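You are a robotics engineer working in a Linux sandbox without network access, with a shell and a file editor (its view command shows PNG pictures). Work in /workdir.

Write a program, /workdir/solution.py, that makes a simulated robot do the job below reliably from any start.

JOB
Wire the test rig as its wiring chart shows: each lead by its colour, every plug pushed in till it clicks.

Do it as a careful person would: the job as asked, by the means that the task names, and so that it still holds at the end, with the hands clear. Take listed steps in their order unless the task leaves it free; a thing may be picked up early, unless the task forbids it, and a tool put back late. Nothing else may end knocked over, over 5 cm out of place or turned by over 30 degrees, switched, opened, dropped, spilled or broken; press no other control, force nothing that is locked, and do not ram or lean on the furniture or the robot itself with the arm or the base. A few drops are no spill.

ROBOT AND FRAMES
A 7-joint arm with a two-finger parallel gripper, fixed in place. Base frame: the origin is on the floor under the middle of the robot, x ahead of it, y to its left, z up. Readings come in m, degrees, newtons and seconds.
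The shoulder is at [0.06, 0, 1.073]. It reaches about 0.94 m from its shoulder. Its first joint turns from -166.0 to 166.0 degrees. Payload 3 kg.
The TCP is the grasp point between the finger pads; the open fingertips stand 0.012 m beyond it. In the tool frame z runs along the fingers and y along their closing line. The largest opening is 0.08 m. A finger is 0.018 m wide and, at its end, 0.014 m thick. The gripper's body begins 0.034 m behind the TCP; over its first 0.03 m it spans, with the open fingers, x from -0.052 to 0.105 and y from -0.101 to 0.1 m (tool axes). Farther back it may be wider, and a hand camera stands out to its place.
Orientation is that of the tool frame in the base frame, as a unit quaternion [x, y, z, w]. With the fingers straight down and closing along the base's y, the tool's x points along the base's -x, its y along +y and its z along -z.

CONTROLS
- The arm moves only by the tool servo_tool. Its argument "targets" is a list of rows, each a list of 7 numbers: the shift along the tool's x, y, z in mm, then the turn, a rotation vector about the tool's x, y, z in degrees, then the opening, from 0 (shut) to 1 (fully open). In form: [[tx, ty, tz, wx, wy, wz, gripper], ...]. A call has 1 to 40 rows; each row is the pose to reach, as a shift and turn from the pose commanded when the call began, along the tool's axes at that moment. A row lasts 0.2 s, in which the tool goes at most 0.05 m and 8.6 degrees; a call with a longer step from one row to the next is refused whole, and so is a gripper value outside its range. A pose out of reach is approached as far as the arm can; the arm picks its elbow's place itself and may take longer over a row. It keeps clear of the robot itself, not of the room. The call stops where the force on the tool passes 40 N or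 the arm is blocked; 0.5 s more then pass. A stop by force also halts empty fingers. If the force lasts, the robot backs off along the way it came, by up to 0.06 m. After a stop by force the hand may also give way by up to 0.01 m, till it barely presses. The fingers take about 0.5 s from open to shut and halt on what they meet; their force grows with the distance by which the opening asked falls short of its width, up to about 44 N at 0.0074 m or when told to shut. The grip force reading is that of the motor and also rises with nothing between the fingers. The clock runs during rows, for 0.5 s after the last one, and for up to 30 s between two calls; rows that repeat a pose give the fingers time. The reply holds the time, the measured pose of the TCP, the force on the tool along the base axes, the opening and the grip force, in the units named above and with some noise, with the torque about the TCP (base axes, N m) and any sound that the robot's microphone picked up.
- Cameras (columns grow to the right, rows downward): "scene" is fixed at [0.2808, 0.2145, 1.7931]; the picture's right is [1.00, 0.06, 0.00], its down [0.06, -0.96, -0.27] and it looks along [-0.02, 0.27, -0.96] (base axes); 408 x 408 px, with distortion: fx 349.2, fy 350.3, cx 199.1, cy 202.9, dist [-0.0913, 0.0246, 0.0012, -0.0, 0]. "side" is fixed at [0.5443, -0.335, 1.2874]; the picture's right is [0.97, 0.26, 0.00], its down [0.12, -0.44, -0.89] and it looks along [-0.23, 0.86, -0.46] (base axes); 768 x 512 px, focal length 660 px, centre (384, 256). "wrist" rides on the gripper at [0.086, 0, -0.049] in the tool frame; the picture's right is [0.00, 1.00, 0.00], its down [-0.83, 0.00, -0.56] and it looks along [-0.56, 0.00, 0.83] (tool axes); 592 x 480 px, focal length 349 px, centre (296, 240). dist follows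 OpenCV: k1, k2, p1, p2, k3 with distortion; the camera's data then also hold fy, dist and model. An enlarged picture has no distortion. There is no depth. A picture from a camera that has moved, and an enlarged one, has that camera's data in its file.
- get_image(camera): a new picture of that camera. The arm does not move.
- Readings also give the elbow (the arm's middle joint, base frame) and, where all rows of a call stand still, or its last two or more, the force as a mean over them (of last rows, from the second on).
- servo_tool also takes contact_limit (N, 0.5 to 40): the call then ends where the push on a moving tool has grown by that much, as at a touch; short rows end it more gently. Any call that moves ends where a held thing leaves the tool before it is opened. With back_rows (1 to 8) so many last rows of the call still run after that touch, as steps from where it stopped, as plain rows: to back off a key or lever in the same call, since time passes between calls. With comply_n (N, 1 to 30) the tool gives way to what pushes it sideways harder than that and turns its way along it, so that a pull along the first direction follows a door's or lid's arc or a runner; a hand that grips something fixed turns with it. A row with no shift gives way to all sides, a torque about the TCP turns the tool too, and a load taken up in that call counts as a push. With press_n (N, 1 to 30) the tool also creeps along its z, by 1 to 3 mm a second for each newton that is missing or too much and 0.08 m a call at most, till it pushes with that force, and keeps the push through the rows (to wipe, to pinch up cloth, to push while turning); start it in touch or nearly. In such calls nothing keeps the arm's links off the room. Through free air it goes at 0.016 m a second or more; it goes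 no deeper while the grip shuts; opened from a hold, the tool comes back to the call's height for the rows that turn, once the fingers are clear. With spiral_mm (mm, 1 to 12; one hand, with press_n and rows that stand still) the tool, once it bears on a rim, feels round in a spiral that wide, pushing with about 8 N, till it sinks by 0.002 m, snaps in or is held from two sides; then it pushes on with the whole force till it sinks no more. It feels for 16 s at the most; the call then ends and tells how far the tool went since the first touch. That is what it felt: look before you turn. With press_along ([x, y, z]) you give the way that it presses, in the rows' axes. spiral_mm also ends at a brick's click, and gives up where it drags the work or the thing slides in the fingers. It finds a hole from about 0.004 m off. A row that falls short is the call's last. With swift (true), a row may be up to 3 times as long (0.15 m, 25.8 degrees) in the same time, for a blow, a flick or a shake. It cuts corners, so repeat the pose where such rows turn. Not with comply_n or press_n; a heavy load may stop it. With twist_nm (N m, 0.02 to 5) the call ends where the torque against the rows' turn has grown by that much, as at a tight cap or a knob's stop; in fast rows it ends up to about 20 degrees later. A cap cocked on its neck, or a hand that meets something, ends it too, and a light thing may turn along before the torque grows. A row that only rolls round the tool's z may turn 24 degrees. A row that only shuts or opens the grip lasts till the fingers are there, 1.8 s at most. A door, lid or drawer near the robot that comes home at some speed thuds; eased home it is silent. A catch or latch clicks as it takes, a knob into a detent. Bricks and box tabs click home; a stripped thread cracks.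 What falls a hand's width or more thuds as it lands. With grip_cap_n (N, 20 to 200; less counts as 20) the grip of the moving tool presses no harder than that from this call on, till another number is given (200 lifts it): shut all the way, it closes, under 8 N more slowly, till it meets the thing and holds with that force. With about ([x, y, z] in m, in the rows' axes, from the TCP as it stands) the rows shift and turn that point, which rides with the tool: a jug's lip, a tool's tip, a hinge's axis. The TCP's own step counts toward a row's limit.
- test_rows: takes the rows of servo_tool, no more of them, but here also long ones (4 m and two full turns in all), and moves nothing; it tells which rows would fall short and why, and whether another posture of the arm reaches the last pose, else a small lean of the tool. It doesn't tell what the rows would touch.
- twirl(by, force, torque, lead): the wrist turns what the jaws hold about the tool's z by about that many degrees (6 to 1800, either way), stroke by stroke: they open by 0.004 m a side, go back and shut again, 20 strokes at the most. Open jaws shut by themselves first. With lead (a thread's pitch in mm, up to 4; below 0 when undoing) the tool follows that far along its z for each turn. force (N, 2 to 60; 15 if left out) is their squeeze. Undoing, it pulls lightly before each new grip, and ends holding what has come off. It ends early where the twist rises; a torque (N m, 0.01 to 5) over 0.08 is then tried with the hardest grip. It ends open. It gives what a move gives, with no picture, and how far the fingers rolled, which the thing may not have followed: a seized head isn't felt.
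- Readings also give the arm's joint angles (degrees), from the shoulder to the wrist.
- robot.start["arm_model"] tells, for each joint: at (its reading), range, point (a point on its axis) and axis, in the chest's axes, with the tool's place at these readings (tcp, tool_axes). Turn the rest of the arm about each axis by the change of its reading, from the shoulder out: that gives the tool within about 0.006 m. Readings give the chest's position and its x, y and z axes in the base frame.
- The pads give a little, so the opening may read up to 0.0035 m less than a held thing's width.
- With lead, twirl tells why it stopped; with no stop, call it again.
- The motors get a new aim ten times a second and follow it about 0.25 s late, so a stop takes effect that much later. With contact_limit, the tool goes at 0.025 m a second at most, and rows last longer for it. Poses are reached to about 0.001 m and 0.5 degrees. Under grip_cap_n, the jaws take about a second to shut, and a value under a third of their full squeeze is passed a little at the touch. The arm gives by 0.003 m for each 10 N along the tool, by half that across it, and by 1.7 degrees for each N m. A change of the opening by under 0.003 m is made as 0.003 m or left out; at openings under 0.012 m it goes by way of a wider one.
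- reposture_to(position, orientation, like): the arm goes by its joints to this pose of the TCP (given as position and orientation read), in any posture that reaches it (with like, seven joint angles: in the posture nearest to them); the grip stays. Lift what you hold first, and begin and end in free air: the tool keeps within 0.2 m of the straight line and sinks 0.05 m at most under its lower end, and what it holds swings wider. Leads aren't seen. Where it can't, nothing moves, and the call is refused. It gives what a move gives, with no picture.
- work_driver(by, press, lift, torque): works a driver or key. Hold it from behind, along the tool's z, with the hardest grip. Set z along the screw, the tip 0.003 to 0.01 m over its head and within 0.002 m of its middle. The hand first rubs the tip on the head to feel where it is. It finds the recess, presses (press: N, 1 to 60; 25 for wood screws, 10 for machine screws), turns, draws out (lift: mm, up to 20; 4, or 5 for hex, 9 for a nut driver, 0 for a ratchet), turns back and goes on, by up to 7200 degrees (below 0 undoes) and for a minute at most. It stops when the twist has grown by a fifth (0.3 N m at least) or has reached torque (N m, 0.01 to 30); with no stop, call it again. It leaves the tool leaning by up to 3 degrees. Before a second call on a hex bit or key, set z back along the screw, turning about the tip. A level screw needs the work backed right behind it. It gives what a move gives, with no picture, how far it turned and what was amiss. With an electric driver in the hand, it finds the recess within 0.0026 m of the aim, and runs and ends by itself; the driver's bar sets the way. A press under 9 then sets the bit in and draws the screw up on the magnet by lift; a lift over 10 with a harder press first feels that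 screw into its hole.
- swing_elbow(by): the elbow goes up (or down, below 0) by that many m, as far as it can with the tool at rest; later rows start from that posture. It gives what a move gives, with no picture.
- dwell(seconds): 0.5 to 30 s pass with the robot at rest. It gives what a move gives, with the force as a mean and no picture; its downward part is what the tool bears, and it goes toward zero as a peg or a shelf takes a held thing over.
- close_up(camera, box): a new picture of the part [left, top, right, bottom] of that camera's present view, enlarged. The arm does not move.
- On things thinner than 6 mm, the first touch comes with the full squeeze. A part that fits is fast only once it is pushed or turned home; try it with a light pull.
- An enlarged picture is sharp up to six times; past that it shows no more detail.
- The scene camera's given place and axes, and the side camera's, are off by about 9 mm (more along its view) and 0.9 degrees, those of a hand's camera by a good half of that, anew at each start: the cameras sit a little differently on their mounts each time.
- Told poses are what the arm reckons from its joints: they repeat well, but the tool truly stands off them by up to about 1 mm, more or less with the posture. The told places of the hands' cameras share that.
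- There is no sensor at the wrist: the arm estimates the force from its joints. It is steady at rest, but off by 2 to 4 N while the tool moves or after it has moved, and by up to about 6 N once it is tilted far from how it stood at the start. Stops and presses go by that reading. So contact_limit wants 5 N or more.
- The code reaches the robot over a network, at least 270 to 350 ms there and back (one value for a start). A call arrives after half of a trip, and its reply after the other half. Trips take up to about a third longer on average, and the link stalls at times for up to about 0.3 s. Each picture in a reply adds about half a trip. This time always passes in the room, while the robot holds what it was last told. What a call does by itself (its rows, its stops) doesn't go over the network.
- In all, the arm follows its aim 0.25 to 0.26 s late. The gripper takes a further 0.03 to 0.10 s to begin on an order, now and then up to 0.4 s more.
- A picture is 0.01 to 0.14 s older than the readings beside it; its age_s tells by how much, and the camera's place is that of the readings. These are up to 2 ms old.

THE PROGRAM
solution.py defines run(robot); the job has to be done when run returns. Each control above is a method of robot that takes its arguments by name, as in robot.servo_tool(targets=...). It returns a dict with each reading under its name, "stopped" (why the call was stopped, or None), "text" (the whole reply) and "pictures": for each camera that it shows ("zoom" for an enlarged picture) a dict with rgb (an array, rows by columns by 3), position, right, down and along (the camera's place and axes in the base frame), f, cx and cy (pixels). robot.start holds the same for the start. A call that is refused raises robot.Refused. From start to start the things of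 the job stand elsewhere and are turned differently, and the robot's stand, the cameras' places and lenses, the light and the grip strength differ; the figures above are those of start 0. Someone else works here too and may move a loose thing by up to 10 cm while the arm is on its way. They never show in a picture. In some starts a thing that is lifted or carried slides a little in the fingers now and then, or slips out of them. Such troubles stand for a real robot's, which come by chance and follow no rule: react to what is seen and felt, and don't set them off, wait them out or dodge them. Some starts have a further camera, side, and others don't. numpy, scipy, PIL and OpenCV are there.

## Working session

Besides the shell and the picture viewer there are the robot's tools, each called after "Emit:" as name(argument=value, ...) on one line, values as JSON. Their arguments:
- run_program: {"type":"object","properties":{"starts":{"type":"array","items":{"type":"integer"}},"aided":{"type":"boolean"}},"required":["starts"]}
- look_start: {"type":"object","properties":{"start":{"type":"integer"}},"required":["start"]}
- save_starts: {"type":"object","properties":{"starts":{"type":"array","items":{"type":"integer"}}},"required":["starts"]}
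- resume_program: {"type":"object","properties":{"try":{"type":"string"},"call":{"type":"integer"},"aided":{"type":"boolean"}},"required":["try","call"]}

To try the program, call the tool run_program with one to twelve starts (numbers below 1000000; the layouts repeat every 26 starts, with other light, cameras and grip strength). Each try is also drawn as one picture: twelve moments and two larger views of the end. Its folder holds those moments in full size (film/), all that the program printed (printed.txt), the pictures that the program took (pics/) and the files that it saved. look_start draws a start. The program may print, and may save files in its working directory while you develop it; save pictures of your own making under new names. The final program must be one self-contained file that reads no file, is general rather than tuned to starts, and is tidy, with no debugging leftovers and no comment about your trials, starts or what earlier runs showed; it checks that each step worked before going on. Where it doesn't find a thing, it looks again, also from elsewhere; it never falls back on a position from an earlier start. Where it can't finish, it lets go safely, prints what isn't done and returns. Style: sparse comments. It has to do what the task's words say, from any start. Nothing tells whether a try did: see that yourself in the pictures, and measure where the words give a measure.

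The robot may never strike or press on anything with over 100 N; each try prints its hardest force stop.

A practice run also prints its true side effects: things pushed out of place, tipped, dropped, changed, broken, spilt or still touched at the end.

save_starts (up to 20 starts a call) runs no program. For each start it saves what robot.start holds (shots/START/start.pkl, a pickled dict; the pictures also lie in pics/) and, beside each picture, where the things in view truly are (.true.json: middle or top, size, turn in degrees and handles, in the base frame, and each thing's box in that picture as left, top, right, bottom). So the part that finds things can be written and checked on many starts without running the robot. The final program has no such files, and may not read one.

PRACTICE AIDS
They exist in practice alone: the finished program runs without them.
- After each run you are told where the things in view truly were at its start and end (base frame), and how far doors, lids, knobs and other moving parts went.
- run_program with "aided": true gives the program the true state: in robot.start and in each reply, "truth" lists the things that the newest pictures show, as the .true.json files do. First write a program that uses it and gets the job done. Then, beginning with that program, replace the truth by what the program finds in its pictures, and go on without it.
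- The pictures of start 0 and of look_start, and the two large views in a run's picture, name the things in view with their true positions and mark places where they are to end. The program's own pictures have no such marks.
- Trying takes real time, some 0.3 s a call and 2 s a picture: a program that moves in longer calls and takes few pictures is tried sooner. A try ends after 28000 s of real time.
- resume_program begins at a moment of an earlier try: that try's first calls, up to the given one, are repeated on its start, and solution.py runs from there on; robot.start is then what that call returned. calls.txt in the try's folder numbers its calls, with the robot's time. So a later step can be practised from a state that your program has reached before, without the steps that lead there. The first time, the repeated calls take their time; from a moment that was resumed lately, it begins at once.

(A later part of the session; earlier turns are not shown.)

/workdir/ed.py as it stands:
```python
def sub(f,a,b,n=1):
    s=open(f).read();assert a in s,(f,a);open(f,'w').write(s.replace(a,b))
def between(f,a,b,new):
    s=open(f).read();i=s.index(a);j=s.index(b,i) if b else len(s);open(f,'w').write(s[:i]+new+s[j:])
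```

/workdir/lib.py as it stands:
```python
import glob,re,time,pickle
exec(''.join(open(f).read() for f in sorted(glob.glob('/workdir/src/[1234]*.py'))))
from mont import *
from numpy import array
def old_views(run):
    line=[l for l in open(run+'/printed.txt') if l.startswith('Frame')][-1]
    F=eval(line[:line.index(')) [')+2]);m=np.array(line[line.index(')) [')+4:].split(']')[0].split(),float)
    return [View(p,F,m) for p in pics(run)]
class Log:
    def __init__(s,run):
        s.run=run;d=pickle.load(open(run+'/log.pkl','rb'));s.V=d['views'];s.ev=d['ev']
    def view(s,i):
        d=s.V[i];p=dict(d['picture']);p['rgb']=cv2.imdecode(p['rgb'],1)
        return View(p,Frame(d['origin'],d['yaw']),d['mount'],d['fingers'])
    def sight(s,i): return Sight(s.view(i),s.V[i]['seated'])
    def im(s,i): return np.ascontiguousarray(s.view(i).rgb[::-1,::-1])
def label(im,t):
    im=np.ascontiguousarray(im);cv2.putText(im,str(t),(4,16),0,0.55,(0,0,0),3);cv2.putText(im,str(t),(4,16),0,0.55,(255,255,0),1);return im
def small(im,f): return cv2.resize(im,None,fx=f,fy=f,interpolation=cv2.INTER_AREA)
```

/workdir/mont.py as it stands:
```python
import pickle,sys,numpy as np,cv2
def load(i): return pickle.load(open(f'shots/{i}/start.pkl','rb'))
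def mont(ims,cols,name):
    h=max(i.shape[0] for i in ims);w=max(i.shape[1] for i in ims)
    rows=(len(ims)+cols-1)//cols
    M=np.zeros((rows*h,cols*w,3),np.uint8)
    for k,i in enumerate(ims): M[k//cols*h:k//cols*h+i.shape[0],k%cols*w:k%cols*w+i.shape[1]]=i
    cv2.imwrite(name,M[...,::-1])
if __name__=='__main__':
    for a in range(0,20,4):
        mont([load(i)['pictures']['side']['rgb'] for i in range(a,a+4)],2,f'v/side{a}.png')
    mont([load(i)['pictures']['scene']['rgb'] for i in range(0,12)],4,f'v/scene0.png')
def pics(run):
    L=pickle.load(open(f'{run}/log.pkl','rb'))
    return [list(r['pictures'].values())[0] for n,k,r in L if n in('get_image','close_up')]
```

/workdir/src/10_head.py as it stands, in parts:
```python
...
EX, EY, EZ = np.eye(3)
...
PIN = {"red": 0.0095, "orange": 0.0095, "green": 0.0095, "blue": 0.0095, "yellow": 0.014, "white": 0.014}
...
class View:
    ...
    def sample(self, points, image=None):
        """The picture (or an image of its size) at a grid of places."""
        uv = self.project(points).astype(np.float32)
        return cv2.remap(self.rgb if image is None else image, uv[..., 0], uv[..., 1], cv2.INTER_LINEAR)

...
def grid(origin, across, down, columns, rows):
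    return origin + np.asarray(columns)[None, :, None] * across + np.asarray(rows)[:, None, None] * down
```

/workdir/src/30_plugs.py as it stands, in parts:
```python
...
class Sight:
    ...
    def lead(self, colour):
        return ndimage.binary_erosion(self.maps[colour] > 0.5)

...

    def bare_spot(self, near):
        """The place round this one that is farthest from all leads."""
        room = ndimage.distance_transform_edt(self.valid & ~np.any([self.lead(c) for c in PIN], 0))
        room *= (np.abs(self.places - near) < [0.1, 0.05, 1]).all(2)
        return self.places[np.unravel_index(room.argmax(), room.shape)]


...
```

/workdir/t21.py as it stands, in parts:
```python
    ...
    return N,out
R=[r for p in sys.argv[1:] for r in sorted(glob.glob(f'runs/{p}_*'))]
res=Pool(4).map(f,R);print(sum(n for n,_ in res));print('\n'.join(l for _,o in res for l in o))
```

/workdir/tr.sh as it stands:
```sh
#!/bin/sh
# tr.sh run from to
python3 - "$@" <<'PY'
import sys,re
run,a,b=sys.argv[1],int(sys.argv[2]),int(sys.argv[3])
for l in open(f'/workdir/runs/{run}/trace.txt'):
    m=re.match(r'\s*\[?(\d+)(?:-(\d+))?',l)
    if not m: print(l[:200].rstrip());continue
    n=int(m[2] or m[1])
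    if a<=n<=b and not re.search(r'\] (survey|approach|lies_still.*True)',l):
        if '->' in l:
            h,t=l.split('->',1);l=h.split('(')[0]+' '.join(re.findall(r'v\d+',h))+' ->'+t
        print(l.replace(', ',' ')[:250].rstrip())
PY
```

```bash
cd /workdir && ./tr.sh 029_start299 478 536 | grep -v " take \[\|go_back  ->\|seat_of" | cut -c1-150; echo; ./tr.sh 029_start270 438 456 | cut -c1-150;  python3 - <<'E'
from lib import *
L=Log('runs/029_start299');M=Log('runs/029_start269')
ids=[i for i,v in enumerate(L.V) if 470<v['call']<545]
print([(i,L.V[i]['call']) for i in ids])
ims=[label(small(L.im(i),.6),f'v{i} c{L.V[i]["call"]}') for i in ids[:11]+[-1]]+[label(small(M.im(i),.6),f'269 v{i}') for i in (102,103,104)]
mont(ims,5,'v/a.png')
E
```

```text
[478-478] place_plug v114 v115 -> <orange [354.3 -143.8 9.8] yaw -90.7 pitch 9.9 s 0.78>
[478-478] plan v114 v115 -> <G [356.0 -144.3 16.4] yaw -71 tilt 12 open 26  cost 7.02>
   479 t1106 approach [355.8 -144.4 110.0] F [0.1 0.6 -0.6] w 79.9
[480-480] plan v114 v115 v116 -> <G [356.0 -144.1 16.2] yaw -71 tilt 12 open 26  cost 9.44>
[480-486] take  -> True
   487 t1120 carry [335.0 -151.3 19.5] F [1.9 0.8 -0.2] w 12.2
   488 t1126 carry [336.5 -64.4 58.6] F [1.0 0.5 1.0] w 12.2
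[486-488] carry  -> True
[489-489] fit_held v117 -> <orange [336.1 -66.3 50.0] yaw 0.5 pitch -4.9 s 0.62>
[489-489] ring_shift v117 -> ([-0.6 0.0 0.5] 0.6233502)
   490 t1131 insert [335.7 -27.5 50.5] F [1.8 -1.4 -0.2] w 12.2
   491 t1134 insert [335.7 -19.1 51.4] F [0.7 -6.5 3.0] w 12.2
   492 t1136 press [335.8 -17.7 51.6] F [1.5 -11.5 4.0] w 12.2
   493 t1138 press [335.8 -16.2 51.5] F [1.5 -17.2 4.7] w 12.2
   494 t1140 press [335.6 -12.2 51.3] F [3.4 -21.6 5.6] w 12.2 snap
   495 t1142 press [335.6 -12.2 51.3] F [3.4 -24.5 6.3] w 12.2
[491-495] push_home  -> True
[488-495] insert  -> True
[474-495] connect  -> True
   496 t1144 let_go [334.9 -12.8 51.1] F [0.1 -3.4 0.1] w 21.8
   497 t1149 let_go [335.2 -21.5 151.4] F [-0.1 0.2 -4.3] w 22.1  stopped in row 4: the force on the tool changed by
   498 t1151 nudge [337.0 -30.4 151.6] F [-0.0 1.5 -4.3] w 22.1
   499 t1155 go_back [346.4 -89.9 150.2] F [-1.3 3.5 -5.6] w 22.8  stopped in row 7: the force on the tool changed by
   500 t1156 let_go [344.2 -90.7 154.8] F [-4.1 4.6 -7.1] w 20.5  stopped in row 1: the force on the tool changed by
   501 t1158 nudge [346.8 -99.2 153.5] F [-6.4 7.6 -10.2] w 21.5
   502 t1160 go_back [346.5 -113.3 148.9] F [-7.0 6.4 -10.0] w 21.5  stopped in row 4: the force on the tool changed by
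   503 t1161 let_go [342.9 -112.9 149.6] F [-4.0 7.7 -8.6] w 17.8  stopped in row 1: the force on the tool changed by
   504 t1163 nudge [345.2 -120.8 147.1] F [-10.2 12.8 -15.0] w 19.1
   505 t1165 go_back [343.7 -127.6 142.8] F [-7.1 9.4 -11.5] w 18.5  stopped in row 3: the force on the tool changed by
   506 t1166 let_go [344.9 -128.0 145.9] F [-4.8 6.2 -7.9] w 31.7  stopped in row 1: the force on the tool changed by
   507 t1168 nudge [348.7 -135.5 143.7] F [-8.7 13.7 -15.4] w 33.3
   508 t1170 go_back [348.2 -139.1 139.2] F [-7.2 11.2 -11.5] w 31.7  stopped in row 3: the force on the tool changed by
   509 t1171 let_go [345.0 -136.7 137.0] F [-7.0 12.4 -11.8] w 18.2  stopped in row 1: the force on the tool changed by
   510 t1173 nudge [349.9 -141.3 135.2] F [-15.5 18.5 -16.8] w 19.8
   511 t1174 go_back [351.7 -142.0 134.6] F [-19.0 20.5 -19.0] w 20.1
   512 t1176 look_at [319.9 -143.2 151.9] F [14.5 11.0 -15.2] w 79.9  stopped in row 4: the force on the tool passed its
   514 t1178 look_at [319.2 -139.0 152.7] F [14.8 9.1 -14.5] w 79.9  stopped in row 3: the force on the tool passed its
   516 t1180 look_at [312.9 -140.1 148.5] F [15.5 10.5 -13.3] w 79.9  stopped in row 2: the force on the tool passed its
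   518 t1182 look_at [312.4 -136.5 156.0] F [9.2 5.4 -7.6] w 79.9  stopped in row 3: the force on the tool passed its
   520 t1184 look_at [298.0 -134.5 153.4] F [11.4 7.4 -8.7] w 79.9  stopped in row 3: the force on the tool passed its
[511-521] next_plug  -> (None None)
   522 t1186 let_go [300.9 -133.1 155.4] F [5.2 4.5 -6.7] w 79.9  stopped in row 1: the force on the tool changed by
   523 t1188 nudge [307.7 -134.2 155.3] F [-1.2 4.3 -6.3] w 79.9
   524 t1191 go_back [343.6 -141.4 154.2] F [-1.0 4.2 -6.9] w 79.9  stopped in row 5: the force on the tool changed by
   525 t1192 let_go [336.3 -136.6 144.7] F [-9.3 18.0 -23.1] w 24.1  stopped in row 1: the force on the tool changed by
   526 t1194 nudge [341.3 -139.5 143.0] F [-18.1 21.4 -24.8] w 24.8
   527 t1195 go_back [340.5 -139.6 142.5] F [-7.6 13.9 -13.3] w 30.7  stopped in row 2: the force on the tool passed its
   528 t1196 let_go [337.5 -137.9 138.2] F [-6.7 12.1 -13.4] w 18.8  stopped in row 1: the force on the tool changed by
   529 t1198 nudge [342.7 -139.8 137.3] F [-14.2 16.3 -17.1] w 19.8
   530 t1200 go_back [344.3 -140.5 134.4] F [-10.8 13.5 -12.0] w 19.1  stopped in row 2: the force on the tool changed by
   531 t1202 let_go [342.5 -139.8 139.1] F [-2.9 7.8 -8.7] w 31.4  stopped in row 1: the force on the tool changed by
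   532 t1203 nudge [349.2 -142.0 137.3] F [-11.3 12.9 -12.5] w 32.7
   533 t1205 go_back [352.7 -142.6 137.2] F [-14.2 15.0 -15.6] w 33.0
   534 t1206 let_go [346.9 -139.9 135.6] F [-10.4 14.3 -14.2] w 18.8  stopped in row 1: the force on the tool changed by
   535 t1208 nudge [352.4 -143.2 133.8] F [-18.8 21.1 -19.3] w 20.5
   536 t1209 go_back [354.4 -143.3 134.5] F [-23.2 21.8 -21.9] w 21.1

   438 t988 reseat [1.5 -18.4 109.7] F [0.5 -0.3 0.0] w 79.9
   439 t990 take [-0.3 -37.5 104.9] F [0.3 0.2 0.1] w 32.2
   440 t991 take [0.5 -28.0 77.1] F [1.0 -1.2 1.3] w 32.2
   441 t993 take [0.1 -24.0 63.5] F [-0.5 -0.7 0.7] w 32.2
   442 t995 take [0.2 -20.2 50.8] F [-1.0 -0.6 1.4] w 32.2
   443 t997 take [0.2 -19.0 48.3] F [-1.4 -0.5 2.4] w 32.2
   444 t999 take [0.1 -19.0 48.5] F [-1.4 -0.6 2.5] w 11.9
[438-444] take  -> True
   445 t1000 press [-0.3 -18.9 48.7] F [7.7 -20.0 8.0] w 11.9  stopped in row 3: the force on the tool passed its
   446 t1002 let_go [-0.1 -18.9 48.6] F [-0.6 -0.5 1.6] w 21.8
   447 t1009 let_go [-0.4 -64.3 192.9] F [-0.6 0.6 -1.1] w 21.8
[437-447] reseat  -> None
   448 t1011 reseat [64.7 -19.3 109.5] F [-0.6 0.5 0.9] w 21.8
   449 t1012 take [64.3 -38.1 105.5] F [-0.4 0.1 0.7] w 31.9
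   450 t1014 take [63.9 -29.0 76.0] F [-0.2 -0.9 0.2] w 31.9
   451 t1016 take [64.3 -24.3 62.6] F [-0.2 -1.2 0.7] w 31.9
   452 t1018 take [64.5 -20.2 51.3] F [-0.8 -1.7 0.5] w 31.9
   453 t1020 take [64.0 -19.5 48.2] F [-0.9 -1.0 0.2] w 31.9
   454 t1022 take [63.9 -19.5 48.3] F [-1.2 -1.0 0.3] w 11.9
[448-454] take  -> True
   455 t1024 press [63.8 -19.4 48.5] F [6.7 -24.0 5.2] w 11.9
   456 t1026 let_go [63.8 -19.5 48.5] F [-0.8 -1.1 0.3] w 21.8
[(113, 474), (114, 476), (115, 478), (116, 480), (117, 489), (118, 513), (119, 515), (120, 517), (121, 519), (122, 521), (123, 541), (124, 543)]
```

View /workdir/v/a.png

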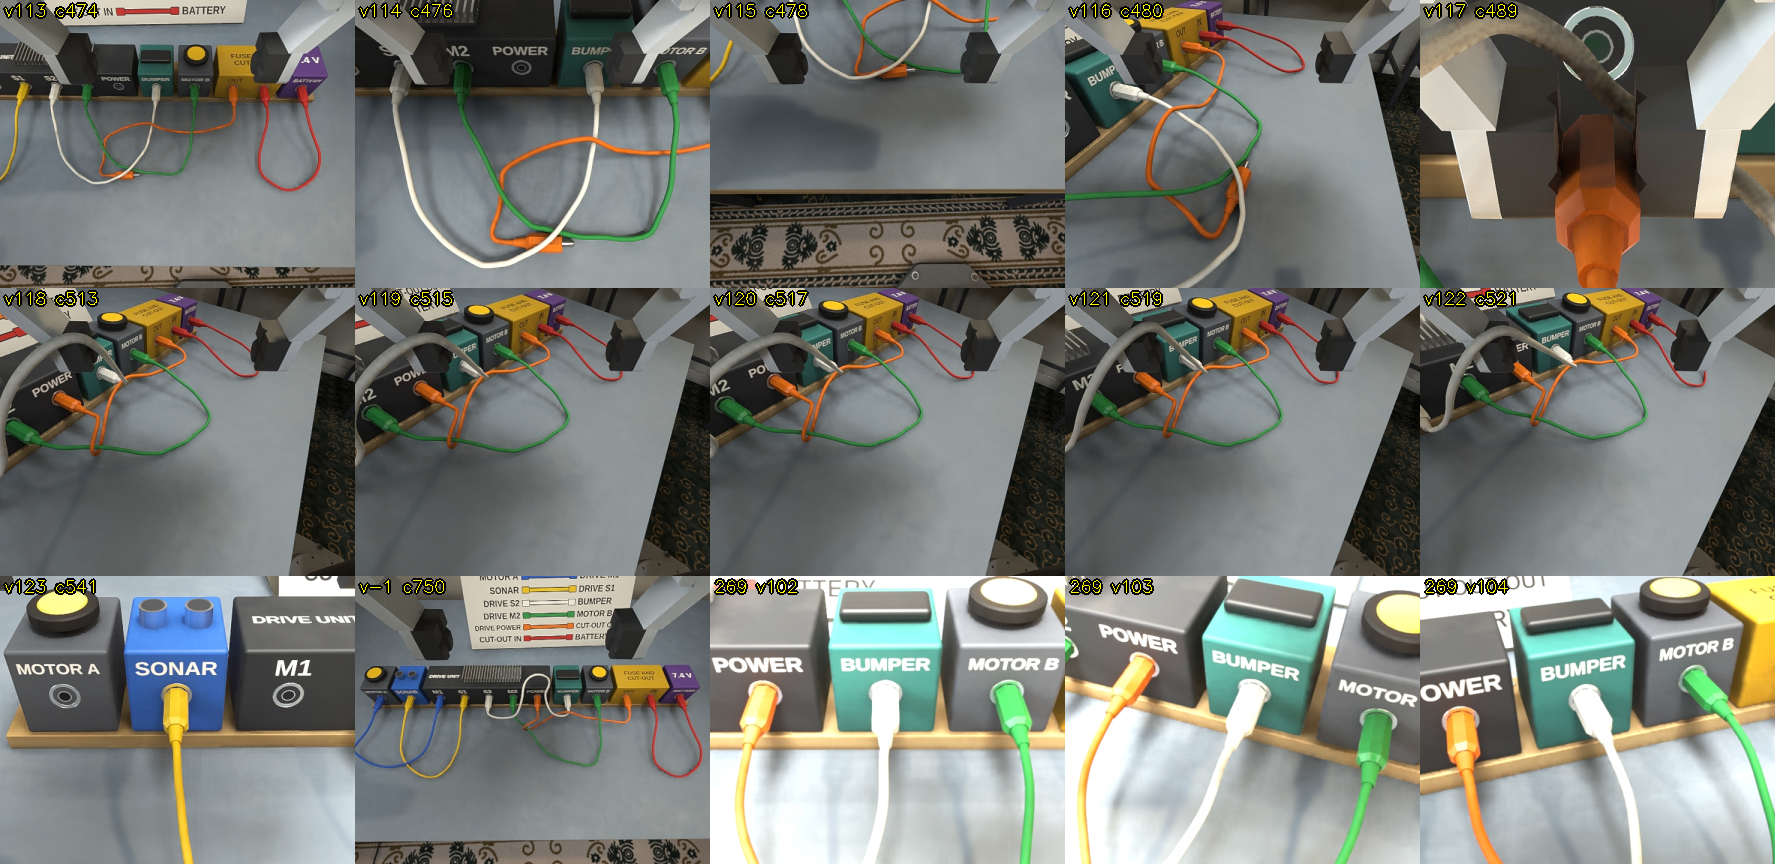

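```bash
cd /workdir; python3 t12.py 029 | grep "307" | cut -c14-150; python3 - <<'E'
from lib import *
ims=[]
for run,N in (('029_start307',20),):
    L=Log('runs/'+run)
    calls=[n for name,n,a,r in L.ev if name=='connect']
    print([(n,a[1][1]['colour'][0],a[2]) for name,n,a,r in L.ev if name=='connect'])
    ids=[max(i for i,v in enumerate(L.V) if v['call']<=n) for name,n,a,r in L.ev if name=='connect' and 4<=a[2]<=9]
    ids=ids[:16]+ids[16::4][:4]
    for i in ids:
        V=L.view(i)
        im=V.sample(grid(np.array([0.2,0.03,0.005]),EX,-EY,np.arange(0,0.36,0.001),np.arange(0,0.29,0.001)))
        ims.append(label(im,f'v{i} c{L.V[i]["call"]}'))
mont(ims,5,'v/a.png')
E
```

```text
@64 k4 plug [214 -75 7] y51 cost 1.0 ok 1
@209 k8 plug [412 -152 7] y-52 cost 0.5 ok 1 TOW off 45 by [51 -61] => [443 -219 7] y-62 TOW 0.5
@236 k3 plug [84 -61 8] y-28 cost 3.4 ok 1
@259 k1 plug [241 -66 12] y-75 cost 3.1 ok 1 TOW off 30 by [15 -105] => [250 -159 11] y-109 dir 1.5
@276 k1 plug [250 -159 11] y-109 cost 1.5 ok 1
@304 k8 plug [443 -219 7] y-62 cost 0.5 ok 1 TOW off 31 by [-33 7] => [397 -198 7] y-39 dir 0.0
@351 k5 plug [396 -129 7] y-75 cost 9.7 ok 1 TOW off 0 by [30 -66] => [410 -111 8] y-64 dir 4.7
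@371 k5 plug [410 -111 8] y-64 cost 4.7 ok 0
@394 k5 plug [412 -113 8] y-67 cost 7.6 ok 1 TOW off 1 by [90 -52] => [408 -71 9] y-26 dir 4.9
@412 k5 plug [408 -71 9] y-26 cost 4.9 ok 0
@435 k5 plug [406 -101 10] y-50 cost 6.9 ok 1 TOW off 0 by [-90 -94] => [407 -108 11] y-52 dir 5.6
@467 k5 plug [407 -108 11] y-52 cost 5.6 ok 0
@508 k5 plug [405 -135 10] y-81 cost 9.2 ok 1 TOW off 0 by [15 -59] => [416 -145 9] y-77 TOW 6.6
@531 k5 plug [416 -145 9] y-77 cost 6.6 ok 0 TOW off 43 by [-36 -86] => [410 -132 8] y-80 TOW 11.7
@550 k5 plug [410 -132 8] y-80 cost 11.7 ok 1 TOW off 44 by [38 -105] => [443 -124 11] y-99 TOW 1.6
@582 k5 plug [443 -124 11] y-99 cost 1.6 ok 0 TOW off 23 by [-23 -82] => [441 -130 10] y-75 TOW 4.6
@638 k2 plug [60 -63 8] y6 cost 1.6 ok 1 TOW off 100 by [50 -28] => [103 -142 8] y-65 TOW 0.5
@655 k2 plug [103 -142 8] y-65 cost 0.5 ok 1 TOW off 45 by [42 -79] => [116 -226 7] y-71 TOW 0.6
@672 k2 plug [116 -226 7] y-71 cost 0.6 ok 1 TOW off 30 by [-30 13] => [72 -191 7] y-46 dir 0.0
@716 k5 plug [441 -130 10] y-75 cost 4.6 ok 0 TOW off 2 by [-13 23] => [428 -101 9] y-39 dir 2.2
@735 k5 plug [428 -101 9] y-39 cost 2.2 ok 0
@758 k5 plug [432 -113 9] y-56 cost 7.8 ok 1 TOW off 1 by [90 -38] => [455 -121 8] y-71 TOW 6.9
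@779 k5 plug [455 -121 8] y-71 cost 6.9 ok 1 TOW off 31 by [-33 -93] => [432 -130 7] y-116 TOW 3.1
@799 k5 plug [432 -130 7] y-116 cost 3.1 ok 1 TOW off 34 by [1 -96] => [425 -124 10] y-120 TOW 3.3
@819 k5 plug [425 -124 10] y-120 cost 3.3 ok 0 TOW off 28 by [-10 -112] => [443 -131 9] y-109 TOW 8.1
@878 k5 plug [443 -131 9] y-109 cost 8.1 ok 0 TOW off 39 by [-10 -119] => [428 -125 9] y-122 TOW 10.3
@901 k5 plug [428 -125 9] y-122 cost 10.3 ok 0 TOW off 77 by [105 -159] => [433 -128 9] y-118 TOW 12.3
@916 k5 plug [433 -128 9] y-118 cost 12.3 ok 0 TOW off 23 by [-13 -101] => [433 -147 8] y-117 dir 7.3
@939 k5 plug [433 -147 8] y-117 cost 7.3 ok 0
@965 k5 plug [430 -141 8] y-79 cost 12.4 ok 1 TOW off 2 by [-16 -51] => [415 -137 11] y-92 TOW 5.4
@987 k5 plug [415 -137 11] y-92 cost 5.4 ok 1 TOW off 66 by [11 -138] => [422 -128 9] y-61 TOW 11.7
@1008 k5 plug [422 -128 9] y-61 cost 11.7 ok 0 TOW off 44 by [34 -97] => [402 -100 12] y-32 dir 2.9
@1027 k5 plug [402 -100 12] y-32 cost 2.9 ok 0
@1058 k5 plug [394 -101 10] y-32 cost 4.9 ok 0
[(40, 'w', 7), (64, 'w', 4), (101, 'r', 10), (124, 'r', 11), (154, 'o', 9), (178, 'o', 6), (209, 'g', 8), (236, 'y', 3), (259, 'y', 1), (276, 'y', 1), (304, 'g', 8), (325, 'g', 8), (351, 'g', 5), (371, 'g', 5), (394, 'g', 5), (412, 'g', 5), (435, 'g', 5), (467, 'g', 5), (508, 'g', 5), (531, 'g', 5), (550, 'g', 5), (582, 'g', 5), (612, 'b', 0), (638, 'b', 2), (655, 'b', 2), (672, 'b', 2), (691, 'b', 2), (716, 'g', 5), (735, 'g', 5), (758, 'g', 5), (779, 'g', 5), (799, 'g', 5), (819, 'g', 5), (850, 'o', 6), (878, 'g', 5), (901, 'g', 5), (916, 'g', 5), (939, 'g', 5), (965, 'g', 5), (987, 'g', 5), (1008, 'g', 5), (1027, 'g', 5), (1058, 'g', 5)]
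```

View /workdir/v/a.png

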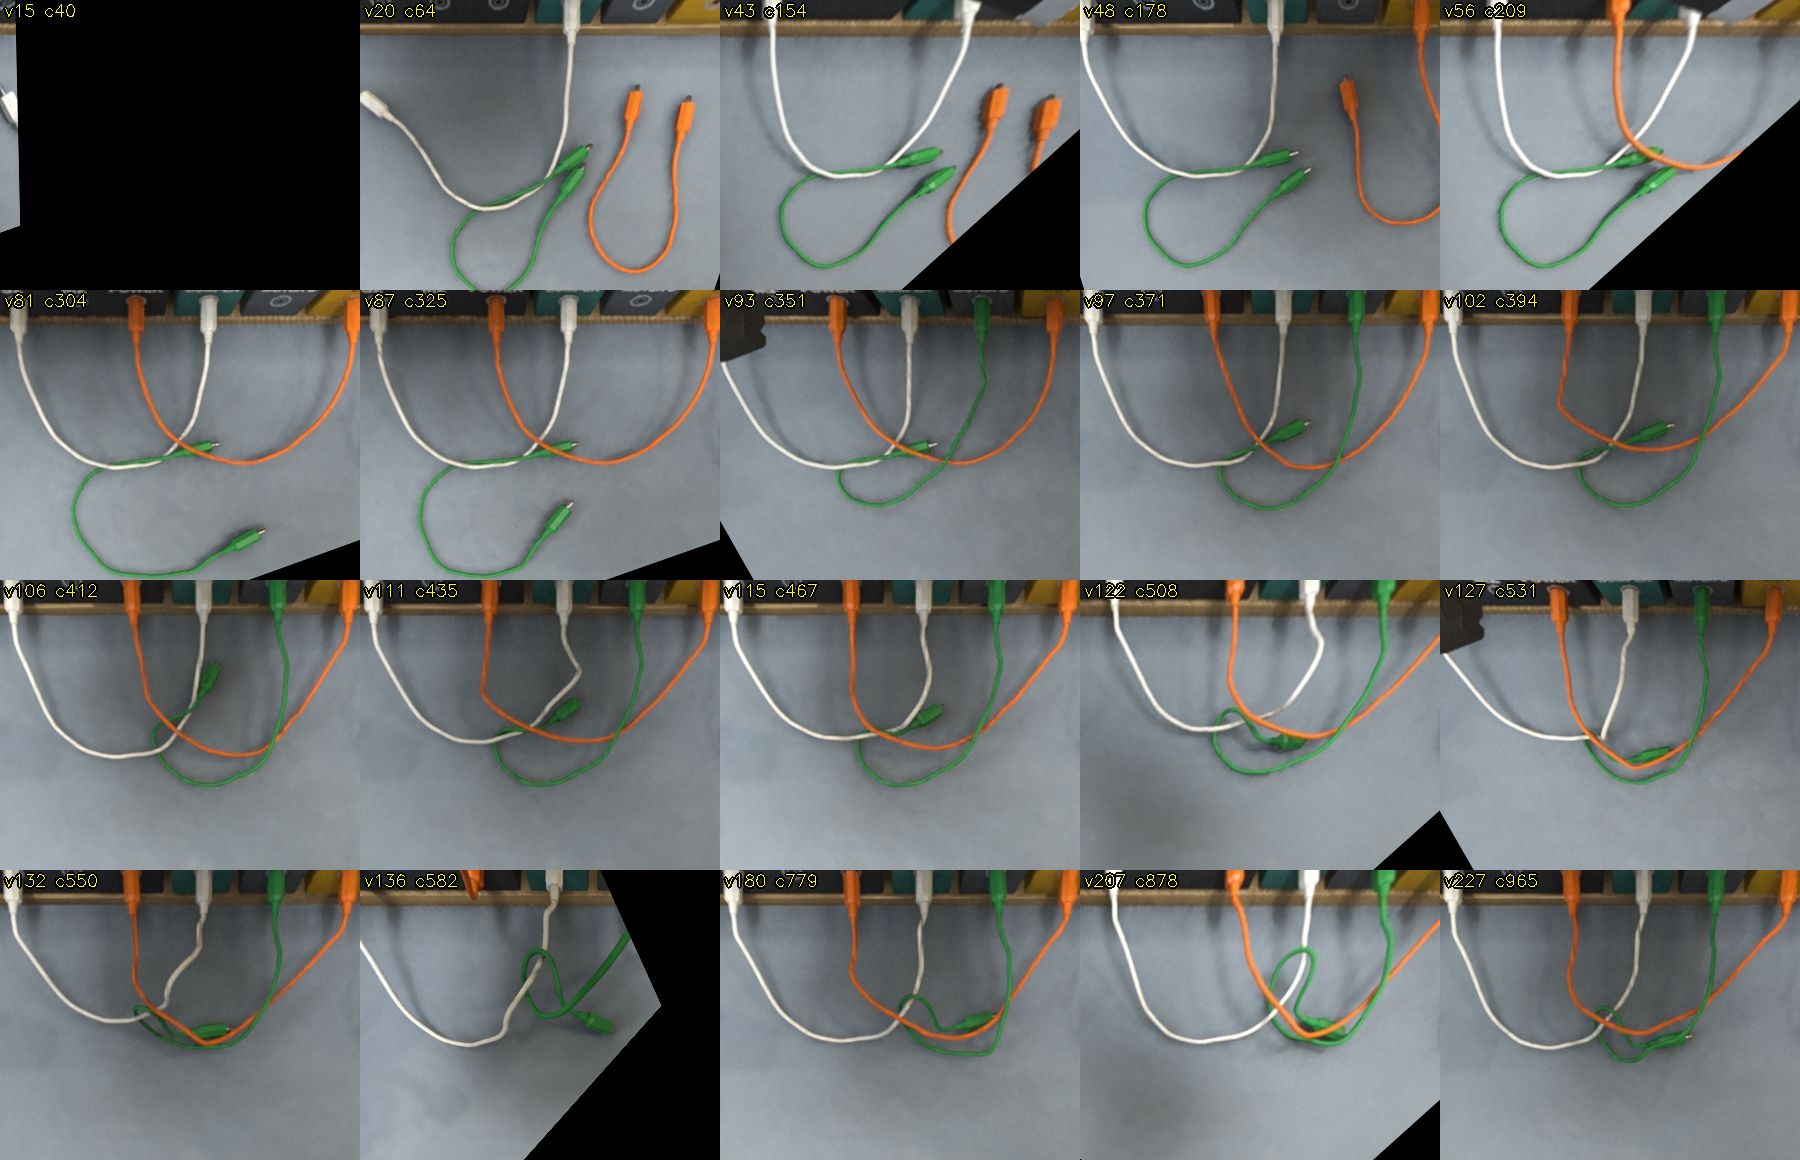

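```bash
cd /workdir && python3 - <<'E'
from ed import *
sub('src/30_plugs.py','''    def bare_spot(self''','''    def leads_over(self, colour):
        """The leads that lie across this one: they show in the gaps between its pieces."""
        pieces, count = ndimage.label(ndimage.binary_opening(self.maps[colour] > 0.4), np.ones((3, 3)))
        pieces[np.bincount(pieces.ravel())[pieces] < 40] = 0
        last, first = ndimage.maximum_filter(pieces, 17), ndimage.minimum_filter(np.where(pieces, pieces, count), 17)
        return {other for other in PIN if other != colour and np.sum(self.lead(other) & (last > first)) > 8}

    def bare_spot(self''')
E
cat > t22.py <<'E'
from lib import *
R=sorted([r for p in ('019','020','022','026','029') for r in glob.glob(f'runs/{p}_*')],key=lambda r:int(r.split('start')[1])%26)
ims=[];done=set()
for run in R:
    L=Log(run);lay=int(run.split('start')[1])%26
    n0=[n for name,n,a,r in L.ev if name=='survey'][0];C=[(n,a[1][1]['colour']) for name,n,a,r in L.ev if name=='connect'];n1=C[0][0]
    ids=[i for i,v in enumerate(L.V) if n0<v['call']<=n1]
    S=[L.sight(i) for i in ids]
    over=[sorted(f'{o[0]}/{c[0]}' for c in PIN for o in s.leads_over(c)) for s in S]
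    order=''.join(dict.fromkeys(c[0] for _,c in C))
    bad=sorted({o for v in over for o in v if order.index(o[0])>order.index(o[2])})
    print(lay,run[-3:],'|'.join(' '.join(v) for v in over),order,len(C),'BAD' if bad else '',*bad)
    if lay not in done:
        done.add(lay)
        G=grid(np.array([-0.08,-0.01,0.003]),EX,-EY,np.arange(0,0.84,0.00187),np.arange(0,0.3,0.00187))
        im=np.where((G[...,:1]>0.33),S[0].view.sample(G),S[1].view.sample(G));ims.append(label(im,f'{lay} '+' '.join(sorted({o for v in over for o in v}))))
mont(ims,4,'v/a.png')
E
python3 t22.py
```

```text
0 208 |w/y orgbyw 15 BAD w/y
1 209 |w/y y/w wygorb 17 BAD y/w
1 235 |w/y y/w gworyb 15 BAD y/w
2 210 | orgwyb 17 
2 236 | orgwyb 17 
2 262 | orgwyb 20 
3 211 | orgwyb 13 
4 212 g/w w/g|g/w w/g wgoryb 15 BAD g/w
4 238 g/w w/g|g/w o/w w/g w/o gorwyb 13 BAD w/g w/o
5 213 o/r| rwgoyb 13 BAD o/rTraceback (most recent call last):
  File "/workdir/t22.py", line 6, in <module>
    n0=[n for name,n,a,r in L.ev if name=='survey'][0];C=[(n,a[1][1]['colour']) for name,n,a,r in L.ev if name=='connect'];n1=C[0][0]
       ~~~~~~~~~~~~~~~~~~~~~~~~~~~~~~~~~~~~~~~~~~~~^^^
IndexError: list index out of range
```

View /workdir/v/a.png

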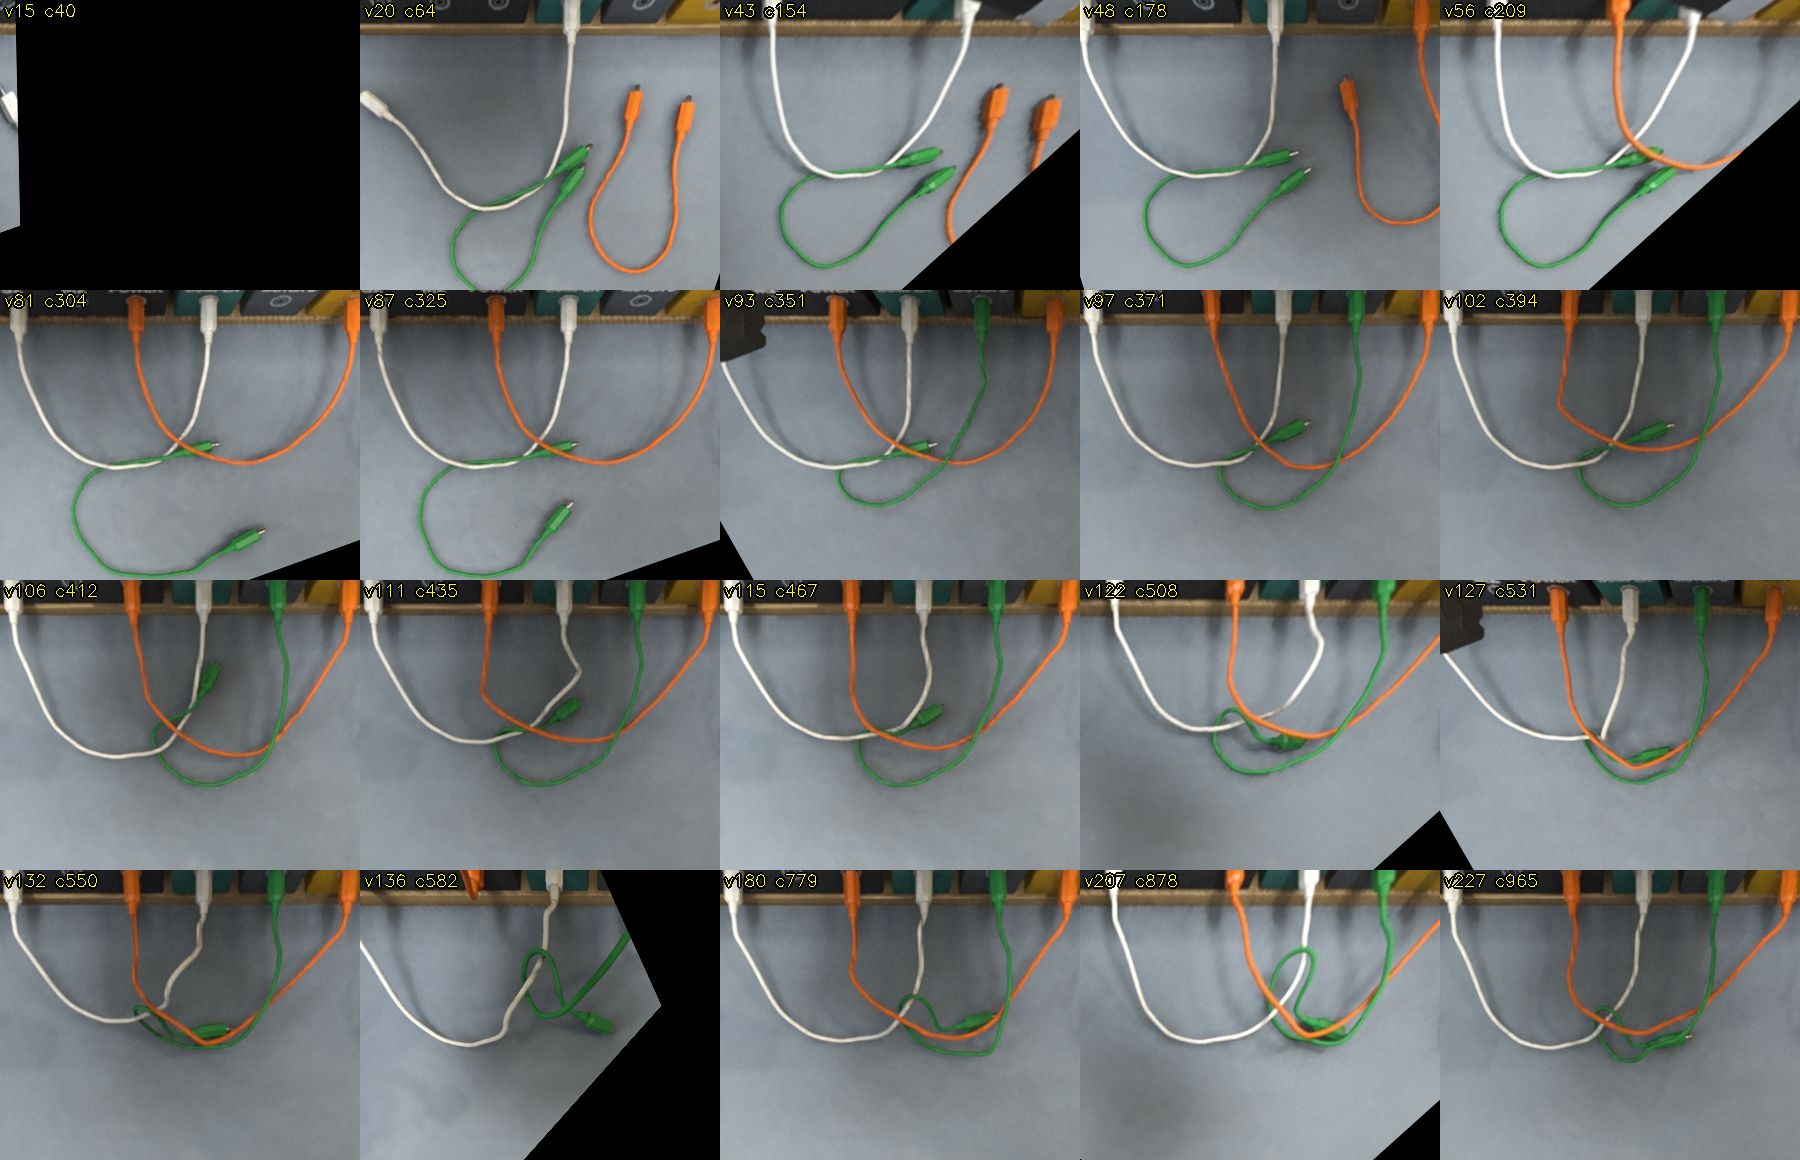

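```bash
cd /workdir && sed -i "s/for r in glob.glob(f'runs\/{p}_\*')\]/for r in glob.glob(f'runs\/{p}_*') if r!='runs\/019_start214']/" t22.py && python3 t22.py | grep "/" 
```

```text
0 208 |w/y orgbyw 15 BAD w/y
1 209 |w/y y/w wygorb 17 BAD y/w
1 235 |w/y y/w gworyb 15 BAD y/w
4 212 g/w w/g|g/w w/g wgoryb 15 BAD g/w
4 238 g/w w/g|g/w o/w w/g w/o gorwyb 13 BAD w/g w/o
5 213 o/r| rwgoyb 13 BAD o/r
6 214 o/r r/o| rgwoyb 17 BAD o/r
6 266 o/r r/o| rgwoyb 15 BAD o/r
7 215 |y/w rgowyb 14 BAD y/w
8 216 w/g|w/g ogrbyw 14 BAD w/g
9 217 |y/w gorwby 17 BAD y/w
9 269 |y/w gowrby 30 BAD y/w
10 218 o/r r/o| gorwyb 17 BAD r/o
10 244 o/r r/o| growyb 16 BAD o/r
10 270 o/r r/o| gorwyb 18 BAD r/o
11 219 o/g y/o| worgyb 15 BAD y/o
11 271 o/g| worgyb 15 
11 297 o/g| worgyb 16 
12 220 |w/y y/w gorwyb 14 BAD y/w
13 221 g/o o/g|b/y y/b rogwyb 18 BAD b/y g/o
13 247 g/o o/g|b/y rgowyb 20 BAD b/y o/g
13 273 g/o o/g|b/y y/b rgowyb 22 BAD b/y o/g
13 299 g/o o/g|b/y rgowyb 22 BAD b/y o/g
13 325 g/o o/g y/o|b/y rogwyb 15 BAD b/y g/o y/o
14 222 |y/w gorwby 16 BAD y/w
15 223 g/w o/r w/g|w/g rywgob 15 BAD g/w o/r
16 224 r/o| gorwyb 14 BAD r/o
18 226 g/w w/g|g/w w/g wgoryb 15 BAD g/w
19 227 o/g r/o| rwgoyb 15 BAD o/g
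21 229 g/w w/o y/o|g/w w/g y/b|g/w w/g|b/y g/w w/g y/b rwogyb 26 BAD b/y g/w y/o
21 255 g/w|g/w w/g y/b|g/w w/g|b/y g/w w/g y/b rwogyb 25 BAD b/y g/w
21 281 g/w|b/y g/w w/g|g/w o/y w/g|b/y g/w w/g y/b|o/y y/o|y/b rwogyb 24 BAD b/y g/w y/o
21 333 g/w|g/w w/g y/b|g/w w/g|b/y g/w w/g y/b wrogyb 25 BAD b/y g/w
21 307 g/w|g/w w/g y/b|g/w w/g|b/y g/w w/g y/b||y/b wrogyb 43 BAD b/y g/w
23 231 o/g o/r r/o w/y y/w| wgoryb 22 BAD o/g r/o y/w
23 283 o/g o/r r/o| gworyb 19 BAD o/g r/o
23 257 o/g o/r r/o| rwgoyb 15 BAD o/g o/r
23 309 o/g o/r r/o| rgwoyb 15 BAD o/g o/r
24 232 o/g|w/y rgowyb 15 BAD o/g
```

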